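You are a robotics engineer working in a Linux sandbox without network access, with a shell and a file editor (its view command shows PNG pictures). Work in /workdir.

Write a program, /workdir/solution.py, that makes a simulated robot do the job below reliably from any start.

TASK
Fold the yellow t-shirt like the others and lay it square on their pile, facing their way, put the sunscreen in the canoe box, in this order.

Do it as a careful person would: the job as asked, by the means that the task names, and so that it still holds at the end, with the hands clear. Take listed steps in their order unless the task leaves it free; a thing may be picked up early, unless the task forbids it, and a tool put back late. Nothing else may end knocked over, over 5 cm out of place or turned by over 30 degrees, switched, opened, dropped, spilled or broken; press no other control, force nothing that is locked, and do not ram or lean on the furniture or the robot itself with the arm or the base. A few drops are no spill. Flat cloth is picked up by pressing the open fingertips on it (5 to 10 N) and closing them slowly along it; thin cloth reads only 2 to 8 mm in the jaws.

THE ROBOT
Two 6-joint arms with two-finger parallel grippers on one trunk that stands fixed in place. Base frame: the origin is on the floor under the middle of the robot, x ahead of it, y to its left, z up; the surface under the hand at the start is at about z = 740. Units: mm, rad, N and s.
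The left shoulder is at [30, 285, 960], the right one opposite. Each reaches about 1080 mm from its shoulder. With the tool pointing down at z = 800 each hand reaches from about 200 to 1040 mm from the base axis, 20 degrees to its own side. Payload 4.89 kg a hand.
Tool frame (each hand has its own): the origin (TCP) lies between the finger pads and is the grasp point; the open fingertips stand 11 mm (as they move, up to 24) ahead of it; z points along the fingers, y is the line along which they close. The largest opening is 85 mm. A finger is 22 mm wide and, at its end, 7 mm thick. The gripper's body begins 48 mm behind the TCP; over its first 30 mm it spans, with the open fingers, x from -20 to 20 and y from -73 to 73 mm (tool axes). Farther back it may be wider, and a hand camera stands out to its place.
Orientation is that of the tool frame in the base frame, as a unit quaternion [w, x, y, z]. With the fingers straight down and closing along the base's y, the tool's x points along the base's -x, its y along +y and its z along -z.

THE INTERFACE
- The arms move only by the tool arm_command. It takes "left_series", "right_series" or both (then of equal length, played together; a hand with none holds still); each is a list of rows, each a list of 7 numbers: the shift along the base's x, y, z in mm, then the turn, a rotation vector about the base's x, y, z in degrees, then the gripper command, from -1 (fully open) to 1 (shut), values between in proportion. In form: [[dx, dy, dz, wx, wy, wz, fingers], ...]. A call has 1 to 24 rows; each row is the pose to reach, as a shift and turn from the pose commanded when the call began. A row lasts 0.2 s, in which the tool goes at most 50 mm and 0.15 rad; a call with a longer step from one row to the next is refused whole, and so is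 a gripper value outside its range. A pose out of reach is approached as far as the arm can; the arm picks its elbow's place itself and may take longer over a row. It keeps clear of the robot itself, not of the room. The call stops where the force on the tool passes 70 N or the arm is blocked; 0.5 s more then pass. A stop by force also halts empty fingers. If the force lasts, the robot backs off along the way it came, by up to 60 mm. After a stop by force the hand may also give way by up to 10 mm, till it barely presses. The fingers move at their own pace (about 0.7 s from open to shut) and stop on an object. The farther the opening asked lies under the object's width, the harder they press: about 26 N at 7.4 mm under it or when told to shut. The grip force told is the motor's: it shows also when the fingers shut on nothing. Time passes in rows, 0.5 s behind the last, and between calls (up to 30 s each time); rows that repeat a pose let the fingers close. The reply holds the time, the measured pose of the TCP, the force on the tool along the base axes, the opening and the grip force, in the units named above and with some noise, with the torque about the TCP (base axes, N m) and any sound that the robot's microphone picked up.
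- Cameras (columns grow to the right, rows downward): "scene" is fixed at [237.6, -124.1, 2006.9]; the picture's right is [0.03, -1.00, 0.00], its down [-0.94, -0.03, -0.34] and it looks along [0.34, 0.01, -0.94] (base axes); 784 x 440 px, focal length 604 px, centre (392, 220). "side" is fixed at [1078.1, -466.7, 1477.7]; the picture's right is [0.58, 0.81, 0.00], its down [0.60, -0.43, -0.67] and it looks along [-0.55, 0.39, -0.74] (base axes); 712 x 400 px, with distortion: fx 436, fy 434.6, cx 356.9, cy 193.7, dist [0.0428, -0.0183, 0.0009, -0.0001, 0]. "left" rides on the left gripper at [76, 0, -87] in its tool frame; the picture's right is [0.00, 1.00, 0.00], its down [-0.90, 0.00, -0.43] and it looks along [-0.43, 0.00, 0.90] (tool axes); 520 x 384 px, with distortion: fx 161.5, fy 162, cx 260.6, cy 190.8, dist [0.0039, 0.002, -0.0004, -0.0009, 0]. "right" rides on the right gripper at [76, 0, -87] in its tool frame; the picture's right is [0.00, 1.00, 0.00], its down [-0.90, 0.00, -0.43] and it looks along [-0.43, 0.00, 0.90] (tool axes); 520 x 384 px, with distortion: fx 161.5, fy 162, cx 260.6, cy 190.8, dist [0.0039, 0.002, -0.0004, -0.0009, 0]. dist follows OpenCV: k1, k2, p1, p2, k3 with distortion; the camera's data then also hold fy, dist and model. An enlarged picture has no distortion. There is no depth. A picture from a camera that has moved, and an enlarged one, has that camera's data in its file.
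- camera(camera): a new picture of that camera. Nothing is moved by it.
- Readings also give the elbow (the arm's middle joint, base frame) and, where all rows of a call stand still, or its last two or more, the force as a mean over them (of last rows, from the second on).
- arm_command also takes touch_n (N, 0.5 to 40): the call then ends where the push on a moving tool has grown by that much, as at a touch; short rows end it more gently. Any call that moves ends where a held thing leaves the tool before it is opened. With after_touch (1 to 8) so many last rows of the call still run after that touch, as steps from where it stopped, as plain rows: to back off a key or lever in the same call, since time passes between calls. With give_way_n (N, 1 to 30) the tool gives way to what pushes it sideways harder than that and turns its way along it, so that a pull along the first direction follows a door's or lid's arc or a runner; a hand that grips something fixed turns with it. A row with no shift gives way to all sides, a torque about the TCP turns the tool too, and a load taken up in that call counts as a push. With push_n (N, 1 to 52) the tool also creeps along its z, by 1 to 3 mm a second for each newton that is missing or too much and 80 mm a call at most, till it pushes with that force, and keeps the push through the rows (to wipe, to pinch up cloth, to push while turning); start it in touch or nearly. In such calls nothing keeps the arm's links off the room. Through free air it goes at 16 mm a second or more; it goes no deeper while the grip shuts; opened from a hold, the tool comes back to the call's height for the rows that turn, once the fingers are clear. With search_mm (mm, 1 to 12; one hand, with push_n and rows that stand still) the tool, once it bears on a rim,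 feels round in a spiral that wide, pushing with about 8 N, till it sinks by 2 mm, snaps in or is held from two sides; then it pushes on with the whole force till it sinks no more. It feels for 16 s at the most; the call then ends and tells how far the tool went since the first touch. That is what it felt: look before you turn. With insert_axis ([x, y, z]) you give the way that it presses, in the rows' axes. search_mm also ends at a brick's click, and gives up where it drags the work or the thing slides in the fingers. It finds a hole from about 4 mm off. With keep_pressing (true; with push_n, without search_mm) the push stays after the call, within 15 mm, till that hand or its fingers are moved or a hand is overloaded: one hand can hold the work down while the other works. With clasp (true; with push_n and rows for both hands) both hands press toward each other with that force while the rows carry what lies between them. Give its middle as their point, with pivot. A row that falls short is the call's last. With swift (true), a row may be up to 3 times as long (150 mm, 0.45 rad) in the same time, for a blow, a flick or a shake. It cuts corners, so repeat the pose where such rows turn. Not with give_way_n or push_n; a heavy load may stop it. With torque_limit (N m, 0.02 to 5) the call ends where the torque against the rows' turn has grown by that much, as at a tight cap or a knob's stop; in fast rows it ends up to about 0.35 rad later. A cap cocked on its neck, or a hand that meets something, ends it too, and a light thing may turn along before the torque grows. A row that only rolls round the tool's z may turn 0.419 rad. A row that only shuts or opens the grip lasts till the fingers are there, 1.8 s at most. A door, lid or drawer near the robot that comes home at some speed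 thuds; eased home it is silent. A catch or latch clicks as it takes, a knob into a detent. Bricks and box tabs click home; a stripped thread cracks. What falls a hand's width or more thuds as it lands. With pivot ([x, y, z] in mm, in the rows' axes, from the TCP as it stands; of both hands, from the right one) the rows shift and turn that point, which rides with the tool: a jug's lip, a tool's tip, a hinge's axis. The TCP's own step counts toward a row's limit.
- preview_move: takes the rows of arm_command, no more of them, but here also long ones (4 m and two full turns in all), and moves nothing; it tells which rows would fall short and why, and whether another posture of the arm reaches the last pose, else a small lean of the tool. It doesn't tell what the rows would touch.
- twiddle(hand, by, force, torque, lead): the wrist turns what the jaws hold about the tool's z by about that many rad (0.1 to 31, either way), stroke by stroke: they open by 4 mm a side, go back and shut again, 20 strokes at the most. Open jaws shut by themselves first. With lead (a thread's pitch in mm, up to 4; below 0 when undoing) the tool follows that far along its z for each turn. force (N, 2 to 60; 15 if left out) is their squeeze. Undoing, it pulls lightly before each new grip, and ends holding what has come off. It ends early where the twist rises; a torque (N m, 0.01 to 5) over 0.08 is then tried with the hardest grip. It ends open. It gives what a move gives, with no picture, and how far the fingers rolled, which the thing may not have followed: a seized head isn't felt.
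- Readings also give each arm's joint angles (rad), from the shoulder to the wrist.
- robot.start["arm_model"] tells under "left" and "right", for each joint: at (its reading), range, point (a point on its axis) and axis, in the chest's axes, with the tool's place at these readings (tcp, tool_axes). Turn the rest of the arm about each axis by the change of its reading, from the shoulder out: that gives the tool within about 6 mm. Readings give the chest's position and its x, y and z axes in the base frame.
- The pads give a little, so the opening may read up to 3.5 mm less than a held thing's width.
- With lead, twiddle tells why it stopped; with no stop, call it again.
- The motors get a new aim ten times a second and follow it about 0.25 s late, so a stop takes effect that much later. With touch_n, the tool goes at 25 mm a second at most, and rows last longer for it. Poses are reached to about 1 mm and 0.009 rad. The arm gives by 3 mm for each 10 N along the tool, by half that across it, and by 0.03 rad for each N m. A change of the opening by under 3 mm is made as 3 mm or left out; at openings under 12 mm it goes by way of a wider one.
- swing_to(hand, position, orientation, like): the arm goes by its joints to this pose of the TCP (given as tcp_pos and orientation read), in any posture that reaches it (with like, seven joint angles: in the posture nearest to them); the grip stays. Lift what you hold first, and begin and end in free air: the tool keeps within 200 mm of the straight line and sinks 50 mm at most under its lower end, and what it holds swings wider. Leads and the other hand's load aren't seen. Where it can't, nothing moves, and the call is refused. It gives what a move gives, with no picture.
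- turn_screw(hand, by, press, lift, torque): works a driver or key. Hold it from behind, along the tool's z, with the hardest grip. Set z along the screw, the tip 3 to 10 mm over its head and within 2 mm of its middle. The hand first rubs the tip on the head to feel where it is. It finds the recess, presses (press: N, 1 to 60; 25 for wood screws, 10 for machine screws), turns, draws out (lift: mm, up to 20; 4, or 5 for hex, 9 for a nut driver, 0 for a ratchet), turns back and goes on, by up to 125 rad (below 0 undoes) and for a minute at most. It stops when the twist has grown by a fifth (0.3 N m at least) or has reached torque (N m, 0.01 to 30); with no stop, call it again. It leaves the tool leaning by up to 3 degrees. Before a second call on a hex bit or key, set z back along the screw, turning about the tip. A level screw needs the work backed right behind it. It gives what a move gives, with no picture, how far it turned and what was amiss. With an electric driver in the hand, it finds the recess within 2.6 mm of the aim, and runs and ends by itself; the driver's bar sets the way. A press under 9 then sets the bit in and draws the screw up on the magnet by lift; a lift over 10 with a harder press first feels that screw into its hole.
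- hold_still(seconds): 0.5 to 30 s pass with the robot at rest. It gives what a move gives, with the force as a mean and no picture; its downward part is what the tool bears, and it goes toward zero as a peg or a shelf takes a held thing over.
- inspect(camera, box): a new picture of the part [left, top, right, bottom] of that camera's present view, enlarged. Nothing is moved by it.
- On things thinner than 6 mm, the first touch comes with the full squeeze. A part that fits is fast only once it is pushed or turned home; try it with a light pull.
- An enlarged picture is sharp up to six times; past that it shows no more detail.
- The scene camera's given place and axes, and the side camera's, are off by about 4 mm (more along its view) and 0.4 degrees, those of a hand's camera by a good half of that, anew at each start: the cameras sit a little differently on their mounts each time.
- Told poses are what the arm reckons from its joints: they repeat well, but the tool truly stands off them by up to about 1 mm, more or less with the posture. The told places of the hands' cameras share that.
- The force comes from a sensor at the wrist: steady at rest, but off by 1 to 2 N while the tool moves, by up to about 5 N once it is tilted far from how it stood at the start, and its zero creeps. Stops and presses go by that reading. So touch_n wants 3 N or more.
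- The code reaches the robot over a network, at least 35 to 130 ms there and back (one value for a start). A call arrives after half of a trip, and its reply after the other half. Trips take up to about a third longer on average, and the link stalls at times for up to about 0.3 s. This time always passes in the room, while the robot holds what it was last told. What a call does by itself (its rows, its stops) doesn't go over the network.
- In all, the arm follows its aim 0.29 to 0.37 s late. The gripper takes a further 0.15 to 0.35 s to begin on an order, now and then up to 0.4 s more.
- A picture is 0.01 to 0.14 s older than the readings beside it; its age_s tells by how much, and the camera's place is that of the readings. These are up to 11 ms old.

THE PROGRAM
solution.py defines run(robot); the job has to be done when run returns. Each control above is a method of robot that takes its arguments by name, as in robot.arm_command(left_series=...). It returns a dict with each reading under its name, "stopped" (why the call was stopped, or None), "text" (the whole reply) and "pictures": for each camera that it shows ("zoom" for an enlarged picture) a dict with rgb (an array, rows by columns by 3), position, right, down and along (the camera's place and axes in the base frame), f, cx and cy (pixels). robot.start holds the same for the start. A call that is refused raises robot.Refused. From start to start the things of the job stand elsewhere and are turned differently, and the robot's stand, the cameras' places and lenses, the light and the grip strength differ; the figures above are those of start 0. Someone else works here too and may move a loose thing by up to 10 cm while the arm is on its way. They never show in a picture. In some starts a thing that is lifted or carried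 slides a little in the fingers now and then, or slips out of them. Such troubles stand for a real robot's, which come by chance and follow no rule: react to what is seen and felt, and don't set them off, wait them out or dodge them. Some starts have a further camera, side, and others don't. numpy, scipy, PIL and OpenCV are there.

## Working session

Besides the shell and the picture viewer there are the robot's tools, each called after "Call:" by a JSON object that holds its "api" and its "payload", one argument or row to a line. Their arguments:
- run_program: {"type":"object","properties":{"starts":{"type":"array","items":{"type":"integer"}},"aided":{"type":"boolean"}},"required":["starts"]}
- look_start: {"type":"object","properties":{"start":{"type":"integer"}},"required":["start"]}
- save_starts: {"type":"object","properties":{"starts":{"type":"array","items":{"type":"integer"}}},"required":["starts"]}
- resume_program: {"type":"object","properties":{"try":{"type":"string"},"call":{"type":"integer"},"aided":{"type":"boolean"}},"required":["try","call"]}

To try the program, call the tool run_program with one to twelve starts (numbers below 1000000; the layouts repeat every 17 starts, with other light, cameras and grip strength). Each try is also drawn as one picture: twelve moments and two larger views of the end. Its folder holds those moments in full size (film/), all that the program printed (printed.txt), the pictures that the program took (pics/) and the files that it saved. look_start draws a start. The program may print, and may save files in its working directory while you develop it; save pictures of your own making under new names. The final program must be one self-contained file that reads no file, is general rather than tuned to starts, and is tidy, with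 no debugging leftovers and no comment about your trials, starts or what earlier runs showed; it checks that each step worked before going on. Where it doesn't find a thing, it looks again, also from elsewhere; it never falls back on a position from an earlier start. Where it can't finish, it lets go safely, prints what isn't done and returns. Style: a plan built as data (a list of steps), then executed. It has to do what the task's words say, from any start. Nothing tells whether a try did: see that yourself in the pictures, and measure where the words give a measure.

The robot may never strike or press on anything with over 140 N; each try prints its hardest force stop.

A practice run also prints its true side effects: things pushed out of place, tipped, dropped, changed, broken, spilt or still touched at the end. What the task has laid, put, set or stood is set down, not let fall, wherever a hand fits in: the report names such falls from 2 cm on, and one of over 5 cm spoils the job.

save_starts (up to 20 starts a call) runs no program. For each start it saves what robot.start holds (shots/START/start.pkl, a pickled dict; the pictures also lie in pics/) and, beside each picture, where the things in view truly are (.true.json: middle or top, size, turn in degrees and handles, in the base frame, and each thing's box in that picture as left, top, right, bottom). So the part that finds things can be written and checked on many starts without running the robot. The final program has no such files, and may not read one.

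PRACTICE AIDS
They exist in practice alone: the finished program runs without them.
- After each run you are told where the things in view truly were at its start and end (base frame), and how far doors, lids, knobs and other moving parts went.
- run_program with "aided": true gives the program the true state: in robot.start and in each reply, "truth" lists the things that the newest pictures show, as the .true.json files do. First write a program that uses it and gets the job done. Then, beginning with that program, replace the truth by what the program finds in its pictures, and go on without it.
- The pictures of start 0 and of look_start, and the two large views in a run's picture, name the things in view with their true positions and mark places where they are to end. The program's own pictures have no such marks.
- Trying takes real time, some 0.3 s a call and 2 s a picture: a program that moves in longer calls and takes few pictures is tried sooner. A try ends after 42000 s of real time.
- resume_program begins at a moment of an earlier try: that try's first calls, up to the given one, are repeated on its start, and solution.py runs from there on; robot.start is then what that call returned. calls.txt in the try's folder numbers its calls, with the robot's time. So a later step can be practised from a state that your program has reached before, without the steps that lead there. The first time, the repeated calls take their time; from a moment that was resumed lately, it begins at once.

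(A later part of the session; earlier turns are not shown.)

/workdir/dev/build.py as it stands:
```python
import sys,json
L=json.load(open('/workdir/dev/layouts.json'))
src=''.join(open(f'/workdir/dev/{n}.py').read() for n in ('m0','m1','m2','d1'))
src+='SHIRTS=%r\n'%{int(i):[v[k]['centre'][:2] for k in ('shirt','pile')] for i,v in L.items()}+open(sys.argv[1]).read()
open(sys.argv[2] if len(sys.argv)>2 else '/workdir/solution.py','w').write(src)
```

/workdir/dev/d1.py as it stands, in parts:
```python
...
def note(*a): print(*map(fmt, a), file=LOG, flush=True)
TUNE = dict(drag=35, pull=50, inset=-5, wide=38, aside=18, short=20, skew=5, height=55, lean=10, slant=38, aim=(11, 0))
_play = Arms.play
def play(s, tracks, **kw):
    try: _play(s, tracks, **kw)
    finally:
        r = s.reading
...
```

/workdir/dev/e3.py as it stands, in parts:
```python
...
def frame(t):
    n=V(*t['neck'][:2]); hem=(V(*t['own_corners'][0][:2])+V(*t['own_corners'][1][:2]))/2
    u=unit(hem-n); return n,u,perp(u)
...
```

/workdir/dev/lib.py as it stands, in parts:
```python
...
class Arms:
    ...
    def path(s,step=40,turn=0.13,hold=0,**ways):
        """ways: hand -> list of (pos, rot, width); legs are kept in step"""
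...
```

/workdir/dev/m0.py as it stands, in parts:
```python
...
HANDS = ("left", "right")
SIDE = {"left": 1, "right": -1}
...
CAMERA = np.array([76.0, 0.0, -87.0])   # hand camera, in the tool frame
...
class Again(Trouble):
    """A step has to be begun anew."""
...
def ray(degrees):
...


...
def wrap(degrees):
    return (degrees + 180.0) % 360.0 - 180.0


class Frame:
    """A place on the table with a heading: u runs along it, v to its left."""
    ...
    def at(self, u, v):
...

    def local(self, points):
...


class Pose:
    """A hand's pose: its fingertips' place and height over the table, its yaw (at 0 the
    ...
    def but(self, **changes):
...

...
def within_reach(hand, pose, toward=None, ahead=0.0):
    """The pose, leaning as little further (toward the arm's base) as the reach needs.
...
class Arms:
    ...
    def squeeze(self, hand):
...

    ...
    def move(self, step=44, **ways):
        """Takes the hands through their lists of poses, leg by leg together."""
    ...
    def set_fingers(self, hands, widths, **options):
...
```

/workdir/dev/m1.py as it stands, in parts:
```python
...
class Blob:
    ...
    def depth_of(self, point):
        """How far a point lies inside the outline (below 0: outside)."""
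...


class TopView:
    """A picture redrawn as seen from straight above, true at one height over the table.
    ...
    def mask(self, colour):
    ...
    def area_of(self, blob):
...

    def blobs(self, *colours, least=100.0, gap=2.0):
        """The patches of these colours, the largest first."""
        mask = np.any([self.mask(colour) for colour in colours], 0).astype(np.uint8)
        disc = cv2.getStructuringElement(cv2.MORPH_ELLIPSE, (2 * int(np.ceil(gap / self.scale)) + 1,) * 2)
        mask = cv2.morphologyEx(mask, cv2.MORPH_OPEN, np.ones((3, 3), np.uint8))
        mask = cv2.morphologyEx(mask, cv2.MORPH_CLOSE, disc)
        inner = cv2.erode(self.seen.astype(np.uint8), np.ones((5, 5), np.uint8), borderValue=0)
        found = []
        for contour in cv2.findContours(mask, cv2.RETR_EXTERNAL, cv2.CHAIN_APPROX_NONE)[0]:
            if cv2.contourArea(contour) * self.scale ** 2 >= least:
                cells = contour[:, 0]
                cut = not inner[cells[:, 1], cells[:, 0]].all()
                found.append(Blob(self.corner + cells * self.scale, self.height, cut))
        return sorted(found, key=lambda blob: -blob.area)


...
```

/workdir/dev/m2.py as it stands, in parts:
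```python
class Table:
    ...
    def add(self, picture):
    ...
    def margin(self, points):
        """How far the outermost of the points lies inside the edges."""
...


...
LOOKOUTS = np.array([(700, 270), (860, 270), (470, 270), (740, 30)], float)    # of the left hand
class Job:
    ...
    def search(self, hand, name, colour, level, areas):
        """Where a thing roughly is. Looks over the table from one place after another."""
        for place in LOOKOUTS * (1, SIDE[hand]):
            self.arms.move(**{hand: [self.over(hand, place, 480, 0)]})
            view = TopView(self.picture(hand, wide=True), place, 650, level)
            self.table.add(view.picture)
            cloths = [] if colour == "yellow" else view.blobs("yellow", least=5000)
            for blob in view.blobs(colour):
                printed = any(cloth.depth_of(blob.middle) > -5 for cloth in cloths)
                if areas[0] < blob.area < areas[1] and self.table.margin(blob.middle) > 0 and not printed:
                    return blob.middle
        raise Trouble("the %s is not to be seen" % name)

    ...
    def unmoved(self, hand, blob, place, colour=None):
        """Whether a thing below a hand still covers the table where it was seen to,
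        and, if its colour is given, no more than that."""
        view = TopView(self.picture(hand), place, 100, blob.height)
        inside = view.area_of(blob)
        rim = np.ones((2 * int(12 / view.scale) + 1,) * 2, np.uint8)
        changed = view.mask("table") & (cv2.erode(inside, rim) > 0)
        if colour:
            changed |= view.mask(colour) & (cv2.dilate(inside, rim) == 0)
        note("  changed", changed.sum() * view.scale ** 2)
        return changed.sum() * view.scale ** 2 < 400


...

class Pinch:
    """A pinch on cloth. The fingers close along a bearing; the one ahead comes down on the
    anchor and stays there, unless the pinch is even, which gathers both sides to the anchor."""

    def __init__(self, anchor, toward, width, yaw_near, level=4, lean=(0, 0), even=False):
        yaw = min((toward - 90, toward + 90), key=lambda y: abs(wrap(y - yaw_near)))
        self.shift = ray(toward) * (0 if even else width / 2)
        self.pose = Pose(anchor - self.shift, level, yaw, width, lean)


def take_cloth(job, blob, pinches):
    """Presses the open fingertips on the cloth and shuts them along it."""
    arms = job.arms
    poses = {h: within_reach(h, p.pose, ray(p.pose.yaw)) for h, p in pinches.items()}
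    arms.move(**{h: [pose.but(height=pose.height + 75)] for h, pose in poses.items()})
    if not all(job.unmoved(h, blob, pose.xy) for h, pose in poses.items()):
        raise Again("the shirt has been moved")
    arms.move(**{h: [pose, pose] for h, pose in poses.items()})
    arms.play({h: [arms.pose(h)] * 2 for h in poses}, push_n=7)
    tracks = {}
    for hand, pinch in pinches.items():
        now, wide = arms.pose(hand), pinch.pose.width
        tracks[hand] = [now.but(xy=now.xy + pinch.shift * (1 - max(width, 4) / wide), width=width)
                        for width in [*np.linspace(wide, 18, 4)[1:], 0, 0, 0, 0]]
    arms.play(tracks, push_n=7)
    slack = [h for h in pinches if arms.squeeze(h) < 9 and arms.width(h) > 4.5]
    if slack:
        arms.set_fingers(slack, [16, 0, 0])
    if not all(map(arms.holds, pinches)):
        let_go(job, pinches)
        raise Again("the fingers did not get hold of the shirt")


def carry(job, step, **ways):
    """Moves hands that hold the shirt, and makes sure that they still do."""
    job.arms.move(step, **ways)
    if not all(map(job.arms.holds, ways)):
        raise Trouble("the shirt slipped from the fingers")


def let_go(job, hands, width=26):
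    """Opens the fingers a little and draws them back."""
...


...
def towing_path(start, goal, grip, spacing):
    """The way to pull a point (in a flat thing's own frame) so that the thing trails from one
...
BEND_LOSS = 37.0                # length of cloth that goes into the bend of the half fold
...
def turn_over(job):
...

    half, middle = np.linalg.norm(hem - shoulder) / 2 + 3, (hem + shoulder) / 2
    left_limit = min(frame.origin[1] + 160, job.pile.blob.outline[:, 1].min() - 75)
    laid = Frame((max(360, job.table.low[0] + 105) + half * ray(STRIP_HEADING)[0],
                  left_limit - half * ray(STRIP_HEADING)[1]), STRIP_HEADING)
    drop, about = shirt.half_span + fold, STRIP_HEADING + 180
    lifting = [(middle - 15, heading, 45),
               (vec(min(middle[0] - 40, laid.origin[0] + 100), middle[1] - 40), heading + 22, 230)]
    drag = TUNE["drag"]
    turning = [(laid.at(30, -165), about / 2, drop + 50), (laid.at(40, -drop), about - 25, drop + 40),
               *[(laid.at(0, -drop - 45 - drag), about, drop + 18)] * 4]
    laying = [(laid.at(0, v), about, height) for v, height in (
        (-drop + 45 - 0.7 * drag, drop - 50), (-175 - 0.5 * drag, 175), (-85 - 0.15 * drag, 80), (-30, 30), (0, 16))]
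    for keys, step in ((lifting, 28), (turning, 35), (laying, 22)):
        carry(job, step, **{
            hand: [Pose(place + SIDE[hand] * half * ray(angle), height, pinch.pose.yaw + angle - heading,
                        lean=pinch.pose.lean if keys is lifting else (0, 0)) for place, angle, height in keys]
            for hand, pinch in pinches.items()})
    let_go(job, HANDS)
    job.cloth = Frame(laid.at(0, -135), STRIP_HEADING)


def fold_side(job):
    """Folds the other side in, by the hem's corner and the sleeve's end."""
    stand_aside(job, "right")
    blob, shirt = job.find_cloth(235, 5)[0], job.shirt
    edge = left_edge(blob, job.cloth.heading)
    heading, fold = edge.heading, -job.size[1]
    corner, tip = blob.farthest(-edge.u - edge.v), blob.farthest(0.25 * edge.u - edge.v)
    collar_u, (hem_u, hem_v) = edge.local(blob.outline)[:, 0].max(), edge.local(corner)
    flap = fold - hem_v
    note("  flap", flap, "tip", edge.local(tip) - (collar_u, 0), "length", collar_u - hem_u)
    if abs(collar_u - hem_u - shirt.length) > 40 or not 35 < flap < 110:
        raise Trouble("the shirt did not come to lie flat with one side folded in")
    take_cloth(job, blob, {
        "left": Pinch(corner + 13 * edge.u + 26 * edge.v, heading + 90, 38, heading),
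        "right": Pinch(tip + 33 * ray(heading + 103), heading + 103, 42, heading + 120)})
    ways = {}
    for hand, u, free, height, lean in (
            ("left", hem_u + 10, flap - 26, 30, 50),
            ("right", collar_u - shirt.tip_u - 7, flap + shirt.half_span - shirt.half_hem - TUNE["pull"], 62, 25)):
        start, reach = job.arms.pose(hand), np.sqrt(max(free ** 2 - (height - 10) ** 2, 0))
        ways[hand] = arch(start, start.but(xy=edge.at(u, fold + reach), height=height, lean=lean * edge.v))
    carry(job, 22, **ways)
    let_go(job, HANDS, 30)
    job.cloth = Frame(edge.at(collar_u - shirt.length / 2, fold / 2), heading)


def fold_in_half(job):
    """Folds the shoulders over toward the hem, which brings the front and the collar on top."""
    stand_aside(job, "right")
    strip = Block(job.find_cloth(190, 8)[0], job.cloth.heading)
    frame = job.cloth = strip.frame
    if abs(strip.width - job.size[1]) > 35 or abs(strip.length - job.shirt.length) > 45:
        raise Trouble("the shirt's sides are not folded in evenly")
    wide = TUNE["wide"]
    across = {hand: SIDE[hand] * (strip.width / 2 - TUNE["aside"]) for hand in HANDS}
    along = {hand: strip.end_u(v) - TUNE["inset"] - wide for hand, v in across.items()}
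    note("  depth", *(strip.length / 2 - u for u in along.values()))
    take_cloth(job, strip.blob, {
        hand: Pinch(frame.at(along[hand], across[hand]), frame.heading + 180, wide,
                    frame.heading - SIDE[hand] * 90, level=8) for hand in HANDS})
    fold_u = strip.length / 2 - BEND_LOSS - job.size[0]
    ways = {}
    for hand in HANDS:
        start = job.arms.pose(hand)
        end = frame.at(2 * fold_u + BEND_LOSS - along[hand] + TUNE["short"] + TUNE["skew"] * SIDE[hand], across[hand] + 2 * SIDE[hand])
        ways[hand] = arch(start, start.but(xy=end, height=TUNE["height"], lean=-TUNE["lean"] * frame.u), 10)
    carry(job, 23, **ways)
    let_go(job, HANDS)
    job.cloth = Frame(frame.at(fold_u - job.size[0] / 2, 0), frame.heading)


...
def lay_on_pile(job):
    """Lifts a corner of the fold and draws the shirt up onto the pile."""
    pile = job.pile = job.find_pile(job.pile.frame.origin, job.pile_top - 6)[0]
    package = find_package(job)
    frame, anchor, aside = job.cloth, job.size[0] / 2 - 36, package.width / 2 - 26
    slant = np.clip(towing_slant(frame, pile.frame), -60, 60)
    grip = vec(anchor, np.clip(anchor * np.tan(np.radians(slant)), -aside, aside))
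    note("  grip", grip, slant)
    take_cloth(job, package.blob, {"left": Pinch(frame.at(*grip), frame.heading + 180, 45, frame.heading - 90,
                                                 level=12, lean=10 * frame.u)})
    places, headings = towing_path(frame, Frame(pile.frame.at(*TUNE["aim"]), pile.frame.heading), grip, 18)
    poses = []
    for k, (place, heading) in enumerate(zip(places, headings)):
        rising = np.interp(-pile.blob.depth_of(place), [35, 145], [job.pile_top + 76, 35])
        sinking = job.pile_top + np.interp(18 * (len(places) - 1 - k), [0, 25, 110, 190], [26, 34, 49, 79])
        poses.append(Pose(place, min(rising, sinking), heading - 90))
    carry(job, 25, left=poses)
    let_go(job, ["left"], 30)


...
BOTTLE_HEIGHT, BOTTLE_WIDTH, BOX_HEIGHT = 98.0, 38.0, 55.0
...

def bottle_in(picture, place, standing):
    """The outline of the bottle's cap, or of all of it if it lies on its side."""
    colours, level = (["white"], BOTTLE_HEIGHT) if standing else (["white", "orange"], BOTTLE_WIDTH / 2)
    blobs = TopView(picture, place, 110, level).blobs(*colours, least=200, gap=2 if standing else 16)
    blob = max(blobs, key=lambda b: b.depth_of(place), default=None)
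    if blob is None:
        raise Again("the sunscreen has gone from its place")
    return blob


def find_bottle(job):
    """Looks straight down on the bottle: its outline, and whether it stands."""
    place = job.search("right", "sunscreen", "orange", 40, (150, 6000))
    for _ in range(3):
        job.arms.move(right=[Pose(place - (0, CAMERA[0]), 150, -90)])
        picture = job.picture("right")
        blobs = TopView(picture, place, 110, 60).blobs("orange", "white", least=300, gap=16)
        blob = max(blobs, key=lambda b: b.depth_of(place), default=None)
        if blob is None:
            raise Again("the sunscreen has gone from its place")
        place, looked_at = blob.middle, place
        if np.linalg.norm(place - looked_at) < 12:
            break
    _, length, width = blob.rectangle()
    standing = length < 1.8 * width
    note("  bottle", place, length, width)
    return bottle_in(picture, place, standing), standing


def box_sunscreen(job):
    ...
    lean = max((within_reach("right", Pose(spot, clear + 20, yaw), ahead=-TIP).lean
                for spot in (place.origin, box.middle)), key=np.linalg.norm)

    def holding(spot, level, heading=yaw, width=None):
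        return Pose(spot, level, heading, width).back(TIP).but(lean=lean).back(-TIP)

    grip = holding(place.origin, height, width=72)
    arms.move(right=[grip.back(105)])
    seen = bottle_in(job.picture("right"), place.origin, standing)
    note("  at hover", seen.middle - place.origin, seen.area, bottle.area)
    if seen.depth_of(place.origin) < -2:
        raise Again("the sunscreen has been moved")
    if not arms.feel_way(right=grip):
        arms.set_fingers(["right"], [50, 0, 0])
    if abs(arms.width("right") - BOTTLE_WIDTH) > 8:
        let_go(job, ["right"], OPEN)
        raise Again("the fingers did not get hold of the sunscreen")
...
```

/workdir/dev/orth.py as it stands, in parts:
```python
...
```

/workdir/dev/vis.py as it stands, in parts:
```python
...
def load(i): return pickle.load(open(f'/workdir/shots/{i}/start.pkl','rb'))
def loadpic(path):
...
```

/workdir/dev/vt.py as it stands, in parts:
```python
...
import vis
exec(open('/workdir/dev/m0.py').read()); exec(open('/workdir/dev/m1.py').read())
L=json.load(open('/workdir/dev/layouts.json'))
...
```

View /tmp/a.png

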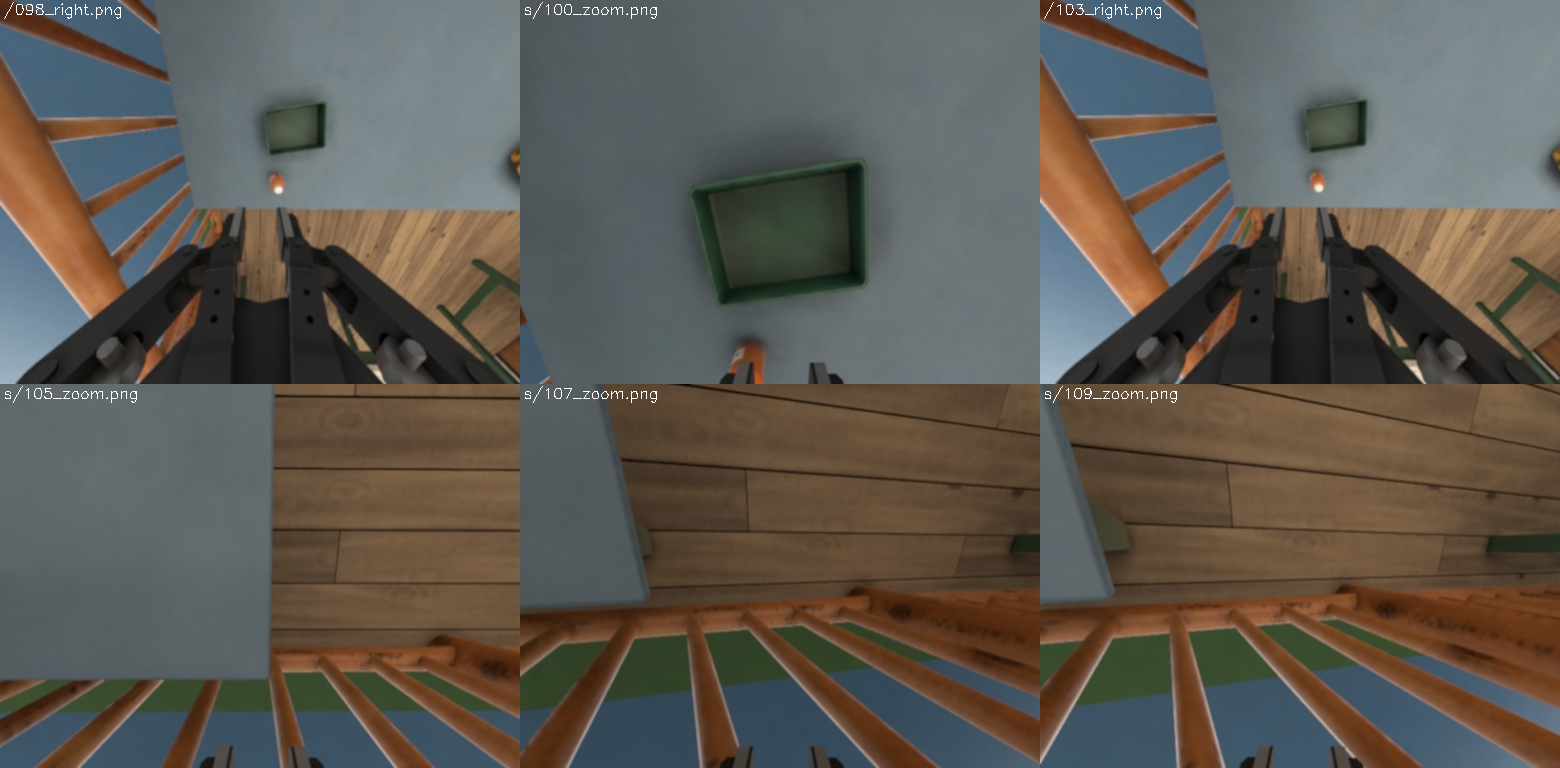

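```bash
cd /workdir; for d in runs/016_start*; do echo -n "${d: -3} "; sed -n '/STEP lay_on_pile/,/STEP square_up/p' $d/log.txt | grep -E "^  t=" | tail -2 | head -1 | cut -c1-70; done; cp dev/m2.py dev/m2_016.py; python - <<'E'
def rep(a,b):
    global s
    assert s.count(a)==1,(s.count(a),a); s=s.replace(a,b)
p='dev/m1.py'; s=open(p).read()
rep('''    def blobs(self, *colours, least=100.0, gap=2.0):''','''    def near(self, blob, distance):
        """The cells that lie in a patch or within a distance of it (below 0: so far inside)."""
        size = 2 * int(abs(distance) / self.scale) + 1
        grow = cv2.dilate if distance > 0 else cv2.erode
        return grow(self.area_of(blob), np.ones((size, size), np.uint8)) > 0

    def surrounded(self, blob):
        """Whether it is mostly the table that shows round a patch."""
        ring = self.near(blob, 30) & ~self.near(blob, 10) & self.seen
        return (ring & self.mask("table")).sum() > 0.6 * ring.sum()

    def blobs(self, *colours, least=100.0, gap=2.0):''')
open(p,'w').write(s)

p='dev/m2.py'; s=open(p).read()
rep('''            cloths = [] if colour == "yellow" else view.blobs("yellow", least=5000)
            for blob in view.blobs(colour):
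                printed = any(cloth.depth_of(blob.middle) > -5 for cloth in cloths)
                if areas[0] < blob.area < areas[1] and self.table.margin(blob.middle) > 0 and not printed:
                    return blob.middle
''','''            for blob in view.blobs(colour):
                if areas[0] < blob.area < areas[1] and self.table.margin(blob.middle) > 15 and view.surrounded(blob):
                    return blob.middle
''')
rep('''        inside = view.area_of(blob)
        rim = np.ones((2 * int(12 / view.scale) + 1,) * 2, np.uint8)
        changed = view.mask("table") & (cv2.erode(inside, rim) > 0)
        if colour:
            changed |= view.mask(colour) & (cv2.dilate(inside, rim) == 0)
''','''        changed = view.mask("table") & view.near(blob, -12)
        if colour:
            changed |= view.mask(colour) & ~view.near(blob, 12)
''')
a=s.index('class Pinch:'); b=s.index('def carry(')
s=s[:a]+'''class Pinch:
    """A pinch on cloth. The fingers close along a bearing; the one ahead comes down on the
    anchor and stays there, unless the pinch is even, which gathers both sides to the anchor."""

    def __init__(self, anchor, toward, width, yaw_near, level=4, lean=(0, 0), even=False):
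        yaw = min((toward - 90, toward + 90), key=lambda y: abs(wrap(y - yaw_near)))
        self.drift = ray(toward) * (0 if even else 0.5)     # of the hand, as the gap narrows
        self.pose = Pose(anchor - self.drift * width, level, yaw, width, lean)

    def opened(self, hand, further=0):
        pose = self.pose.but(xy=self.pose.xy + self.drift * further, width=self.pose.width + further)
        return within_reach(hand, pose, ray(pose.yaw))


def press_and_shut(arms, pinches, further):
    """Presses the open fingertips on the cloth and shuts them along it."""
    poses = {hand: pinch.opened(hand, further) for hand, pinch in pinches.items()}
    arms.move(**{hand: [pose.but(height=pose.height + 35), pose, pose] for hand, pose in poses.items()})
    arms.play({hand: [arms.pose(hand)] * 2 for hand in poses}, push_n=7)
    tracks = {}
    for hand, pinch in pinches.items():
        now, wide = arms.pose(hand), poses[hand].width
        tracks[hand] = [now.but(xy=now.xy + pinch.drift * (wide - max(width, 4)), width=width)
                        for width in [*np.linspace(wide, 18, 4)[1:], 0, 0, 0, 0]]
    arms.play(tracks, push_n=7)
    slack = [hand for hand in pinches if arms.squeeze(hand) < 9 and arms.width(hand) > 4.5]
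    if slack:
        arms.set_fingers(slack, [16, 0, 0])


def take_cloth(job, blob, pinches):
    """Pinches the cloth up. A hand that gets too little of it tries a wider pinch."""
    poses = {hand: pinch.opened(hand) for hand, pinch in pinches.items()}
    job.arms.move(**{hand: [pose.but(height=pose.height + 75)] for hand, pose in poses.items()})
    if not all(job.unmoved(hand, blob, pose.xy) for hand, pose in poses.items()):
        raise Again("the shirt has been moved")
    empty = pinches
    for further in (0, 8, 16):
        if further:
            let_go(job, empty)
        press_and_shut(job.arms, empty, further)
        empty = {hand: pinch for hand, pinch in empty.items() if job.arms.width(hand) < 2}
        if not empty:
            return
        note("MISSED", *empty)
    let_go(job, pinches)
    raise Again("the fingers did not get hold of the shirt")


'''+s[b:]
rep('''    drag = TUNE["drag"]
''','''''')
rep('''laid.at(0, -drop - 45 - drag)''','''laid.at(0, -drop - 100)''')
rep('''    laying = [(laid.at(0, v), about, height) for v, height in (
        (-drop + 45 - 0.7 * drag, drop - 50), (-175 - 0.5 * drag, 175), (-85 - 0.15 * drag, 80), (-30, 30), (0, 16))]
''','''    laying = [(laid.at(0, v), about, height)
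              for v, height in ((6 - drop, drop - 50), (-203, 175), (-93, 80), (-30, 30), (0, 16))]
''')
rep('''TUNE["pull"], 62, 25)''','''TUNE["pull"], TUNE["high"], TUNE["tilt"])''')
rep('''    across = {hand: SIDE[hand] * (strip.width / 2 - TUNE["aside"]) for hand in HANDS}''','''    across = {"left": strip.width / 2 - 18, "right": TUNE["aside"] - strip.width / 2}''')
rep('''frame.heading - SIDE[hand] * 90, level=8) for hand in HANDS})''','''frame.heading - SIDE[hand] * 90, 8, frame.u * TUNE["dip"][hand == "right"]) for hand in HANDS})''')
rep('''        end = frame.at(2 * fold_u + BEND_LOSS - along[hand] + TUNE["short"]''','''        end = frame.at(2 * fold_u + BEND_LOSS - frame.local(start.xy)[0] + 2 + TUNE["short"]''')
rep('''    places, headings = towing_path(frame, Frame(pile.frame.at(*TUNE["aim"]), pile.frame.heading), grip, 18)
    poses = []
    for k, (place, heading) in enumerate(zip(places, headings)):
        rising = np.interp(-pile.blob.depth_of(place), [35, 145], [job.pile_top + 76, 35])
        sinking = job.pile_top + np.interp(18 * (len(places) - 1 - k), [0, 25, 110, 190], [26, 34, 49, 79])
        poses.append(Pose(place, min(rising, sinking), heading - 90))
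    carry(job, 25, left=poses)
''','''    goal = Frame(pile.frame.at(*TUNE["aim"]), pile.frame.heading - 2)
    places, headings = towing_path(frame, goal, grip, TUNE["pace"])
    poses = []
    for place, heading in zip(places, headings):
        rising = np.interp(-pile.blob.depth_of(place), [35, 145], [job.pile_top + 76, 35])
        if pile.blob.depth_of(place) > -35:
            rising += TUNE["over"]
        sinking = job.pile_top + np.interp(np.linalg.norm(places[-1] - place), [0, 25, 110, 190],
                                           [26, 34, 49 + TUNE["over"], 79 + TUNE["over"]])
        poses.append(Pose(place, min(rising, sinking), heading - 90))
    carry(job, TUNE["pace"] + 7, left=poses)
''')
rep('''        job.arms.move(right=[Pose(place - (0, CAMERA[0]), 150, -90)])
        picture = job.picture("right")
        blobs = TopView(picture, place, 110, 60).blobs("orange", "white", least=300, gap=16)
        blob = max(blobs, key=lambda b: b.depth_of(place), default=None)
        if blob is None:
            raise Again("the sunscreen has gone from its place")
''','''        yaw = 90 if place[1] < -LOOKOUTS[0][1] else -90
        job.arms.move(right=[Pose(place + CAMERA[0] * ray(yaw), 150, yaw)])
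        picture = job.picture("right")
        blob = bottle_in(TopView(picture, place, 110, 60), place, ["orange", "white"])
''')
rep('''def bottle_in(picture, place, standing):
    """The outline of the bottle's cap, or of all of it if it lies on its side."""
    colours, level = (["white"], BOTTLE_HEIGHT) if standing else (["white", "orange"], BOTTLE_WIDTH / 2)
    blobs = TopView(picture, place, 110, level).blobs(*colours, least=200, gap=2 if standing else 16)
    blob = max(blobs, key=lambda b: b.depth_of(place), default=None)
    if blob is None:
        raise Again("the sunscreen has gone from its place")
    return blob
''','''def bottle_in(view, place, colours):
    """The patch of these colours, of the bottle's size at most, that is nearest to a place."""
    blobs = [blob for blob in view.blobs(*colours, least=200, gap=2 if len(colours) == 1 else 16)
             if blob.area < 6000 and blob.depth_of(place) > -60]
    if not blobs:
        raise Again("the sunscreen has gone from its place")
    return max(blobs, key=lambda blob: blob.depth_of(place))


def bottle_top(picture, place, standing):
    """The outline of the bottle's cap, or of all of it if it lies on its side."""
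    colours, level = (["white"], BOTTLE_HEIGHT) if standing else (["white", "orange"], BOTTLE_WIDTH / 2)
    return bottle_in(TopView(picture, place, 110, level), place, colours)
''')
rep('''    return bottle_in(picture, place, standing), standing''','''    return bottle_top(picture, place, standing), standing''')
rep('''    seen = bottle_in(job.picture("right"), place.origin, standing)''','''    seen = bottle_top(job.picture("right"), place.origin, standing)''')
open(p,'w').write(s)
p='dev/d1.py'; s=open(p).read()
rep("TUNE = dict(drag=35, pull=50, inset=-5, wide=38, aside=18, short=20, skew=5, height=55, lean=10, slant=38, aim=(11, 0))","TUNE = dict(pull=46, high=62, tilt=25, inset=-5, wide=37, aside=12, dip=(2, 4), short=20, skew=3, height=58, lean=10, slant=38, aim=(11, 5), pace=38, over=0)")
open(p,'w').write(s)
E
cat > dev/searchtest.py <<'E'
"""run the search filter on every wide picture of the runs"""
import sys,glob,json,re; sys.path.insert(0,'/workdir/dev')
import numpy as np
from orth import loadpic
g={}; exec(open('/workdir/dev/m0.py').read()+open('/workdir/dev/m1.py').read()+open('/workdir/dev/m2.py').read(),g)
L=json.load(open('/workdir/dev/layouts.json')); lo={}
for d in sorted(glob.glob('/workdir/runs/01[3-9]_start*')+glob.glob('/workdir/runs/02*_start*')):
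    l=L[str(int(d.split('start')[1])%17)]
    if not glob.glob(d+'/pics/000_scene.png'): continue
    T=g['Table'](loadpic(d+'/pics/000_scene.png')); out=[]
    for f in sorted(glob.glob(d+'/pics/*_left.png')+glob.glob(d+'/pics/*_right.png')):
        if '/000_' in f: continue
        p=loadpic(f); p['rgb']=p['rgb'][:215]; T.add(p); left='_left' in f
        if not left and int(f.split('/')[-1][:3])<3 and '014' not in d: continue
        for key,col,level,A in ([('shirt','yellow',0,(8e4,3e5)),('pile','yellow',30,(15e3,8e4))] if left else [('box','green',55,(6e3,4e4)),('bottle','orange',40,(150,6e3))]):
            v=g['TopView'](p,np.array(p['position'][:2])+[48,0],650,level); ok=False
            for b in v.blobs(col):
                if A[0]<b.area<A[1] and T.margin(b.middle)>0:
                    ring=v.near(b,30)&~v.near(b,10)&v.seen; fr=(ring&v.mask('table')).sum()/ring.sum()
                    true=np.hypot(*(b.middle-l[key]['centre'][:2]))<70; ok|=true
                    lo.setdefault((key,true),[]).append((round(fr,2),d[-12:],round(T.margin(b.middle))))
            if not ok: print('not seen',key,f[-32:])
for k,v in sorted(lo.items()): print(k,len(v),sorted(v)[:4] if k[1] else sorted(v)[-4:])
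E
python dev/searchtest.py 2>&1 | tail -30
```

```text
136   t=135.1   | l (793 574) h57 y-76 F[0, -1, 1] w8.4 g25 
137 138   t=138.0   | l (798 643) h52 y-70 F[0, -2, 2] w7.9 g18 
139   t=146.0   | l (744 588) h54 y-81 F[0, -1, 1] w9.6 g26 
140   t=147.7   | l (785 614) h59 y-102 F[-1, -1, 0] w7.0 g21 
141   t=139.9   | l (915 607) h56 y-94 F[-1, -1, 0] w8.8 g29 
142   t=153.1   | l (922 596) h62 y-106 F[0, 0, 0] w6.7 g18 
146   t=143.7   | l (805 593) h59 y-116 F[-1, 0, 0] w7.6 g28 
148   t=145.0   | l (846 600) h56 y-98 F[-1, -2, 1] w7.6 g15 
149   t=151.0   | l (868 596) h61 y-92 F[0, -1, 0] w7.3 g25 
151   t=182.0   | l (814 642) h56 y-75 F[0, -1, 1] w7.0 g20 
152 not seen bottle s/013_start12/pics/003_right.png
not seen bottle s/013_start12/pics/098_right.png
not seen bottle s/013_start12/pics/102_right.png
not seen box s/013_start15/pics/003_right.png
not seen box s/013_start15/pics/101_right.png
not seen box s/013_start15/pics/108_right.png
('bottle', np.False_) 105 [(np.float64(0.69), '014_start110', 7), (np.float64(0.71), '015_start122', 21), (np.float64(0.72), '014_start110', 8), (np.float64(0.72), '015_start122', 22)]
('bottle', np.True_) 111 [(np.float64(0.24), 's/013_start6', 179), (np.float64(0.35), '014_start108', 175), (np.float64(0.36), '014_start108', 175), (np.float64(0.56), '/013_start15', 247)]
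('box', np.True_) 111 [(np.float64(0.84), '/013_start10', 262), (np.float64(0.86), '014_start106', 304), (np.float64(0.86), '014_start106', 304), (np.float64(0.86), '014_start106', 304)]
('pile', np.True_) 84 [(np.float64(0.96), 's/013_start5', 164), (np.float64(0.97), 's/013_start1', 228), (np.float64(0.97), 's/013_start1', 228), (np.float64(0.97), 's/013_start5', 164)]
('shirt', np.True_) 84 [(np.float64(0.83), '016_start146', 245), (np.float64(0.83), '016_start146', 245), (np.float64(0.84), '015_start129', 242), (np.float64(0.84), '015_start129', 242)]
```

```bash
cd /workdir; sed -i 's/ring = self.near(blob, 30) & ~self.near(blob, 10) & self.seen/ring = self.near(blob, 30) \& ~self.near(blob, 10)/' dev/m1.py; sed -i "s/ring=v.near(b,30)&~v.near(b,10)&v.seen;/ring=v.near(b,30)\&~v.near(b,10);/; s/append((round(fr,2),d\[-12:\],round(T.margin(b.middle))))/append((round(float(fr),2),f[-30:-10],round(T.margin(b.middle)),round(float(np.median(v.redness[v.area_of(b)>0])),2)))/" dev/searchtest.py; cat >> dev/searchtest.py <<'E'
for t in (True,False): print(t,np.percentile([x[3] for x in lo[('bottle',t)]],[0,5,50,95,100]))
print(sorted(lo[('bottle',True)])[4:12])
E
python dev/searchtest.py 2>&1 | tail -8
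```

```text
('bottle', np.False_) 105 [(0.38, '14_start110/pics/008', 7, 0.56), (0.39, '14_start110/pics/003', 8, 0.57), (0.39, '15_start122/pics/097', 22, 0.58), (0.39, '15_start122/pics/102', 21, 0.58)]
('bottle', np.True_) 111 [(0.15, '/013_start6/pics/003', 179, 0.68), (0.35, '14_start108/pics/008', 175, 0.69), (0.36, '14_start108/pics/003', 175, 0.69), (0.43, '/013_start2/pics/109', 66, 0.7)]
('box', np.True_) 111 [(0.63, '16_start151/pics/131', 162, -0.18), (0.63, '16_start151/pics/135', 162, -0.18), (0.64, '14_start100/pics/003', 161, -0.18), (0.65, '14_start100/pics/008', 158, -0.17)]
('pile', np.True_) 84 [(0.68, 's/013_start5/pics/00', 164, 0.44), (0.68, 's/013_start5/pics/00', 164, 0.44), (0.68, 's/013_start5/pics/00', 165, 0.44), (0.69, 's/013_start1/pics/00', 228, 0.45)]
('shirt', np.True_) 84 [(0.77, '/013_start10/pics/00', 249, 0.43), (0.77, '/013_start10/pics/00', 249, 0.43), (0.77, '015_start133/pics/00', 316, 0.43), (0.77, 's/013_start6/pics/00', 305, 0.43)]
True [0.64 0.65 0.68 0.7  0.73]
False [0.53 0.55 0.65 0.75 0.77]
[(0.44, '/013_start2/pics/114', 66, 0.68), (0.5, '/013_start2/pics/003', 66, 0.69), (0.54, '/013_start9/pics/102', 169, 0.69), (0.55, '/013_start9/pics/106', 167, 0.69), (0.56, '013_start15/pics/003', 247, 0.69), (0.57, '/013_start9/pics/003', 168, 0.7), (0.6, '14_start100/pics/003', 253, 0.68), (0.6, '14_start100/pics/008', 253, 0.69)]
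```

```bash
cd /workdir; sed -i 's/> 0.6 \* ring.sum()/> 0.5 * ring.sum()/' dev/m1.py; cat > dev/b4.py <<'E'
H=dict(high=82,tilt=38); A=dict(aside=18,dip=(2,6)); O=dict(over=25)
VARIANTS={1:{},2:{**H,**O},5:{**A},6:{**H,**A},7:{**O},8:{**H},9:{**A,**O},10:{**H,**A,**O},11:{},13:{**H,**O},14:{**A,**O},16:{**H,**A}}
E
python dev/build.py dev/b4.py /tmp/sol.py; python dev/world.py /tmp/sol.py 2>&1 | grep -v "^   from" | grep -v "The shirt lies" | paste - - - | cut -c1-200;  python dev/build.py dev/b4.py
```

```text
0	   t=146	   {}
1	   t=145	   {}
2	   t=148	   {('fold_in_half', 'gap'): (29.6, 'w0w1/w1w2')}
3	   t=144	   {}
4	   t=146	   {('fold_in_half', 'gap'): (26.78, 'w0w1/w1w2')}
5	   t=146	   {('fold_in_half', 'gap'): (27.55, 'w1w2/w1w2')}
6	   t=151	   {}
7	   t=146	   {}
8	   t=145	   {}
9	   t=146	   {}
10	   t=149	   {('turn_over', 'gap'): (22.0, 'e1e2/w0w1'), ('fold_in_half', 'gap'): (19.41, 'w0w1/w1w2')}
11	   t=145	   {('fold_in_half', 'gap'): (26.13, 'w0w1/w1w2')}
12	   t=146	   {('fold_in_half', 'gap'): (29.6, 'w0w1/w1w2')}
13	   t=145	   {}
14	   t=150	   {('fold_in_half', 'gap'): (26.36, 'w0w1/w1w2')}
15	   t=147	   {}
16	   t=146	   {}
```

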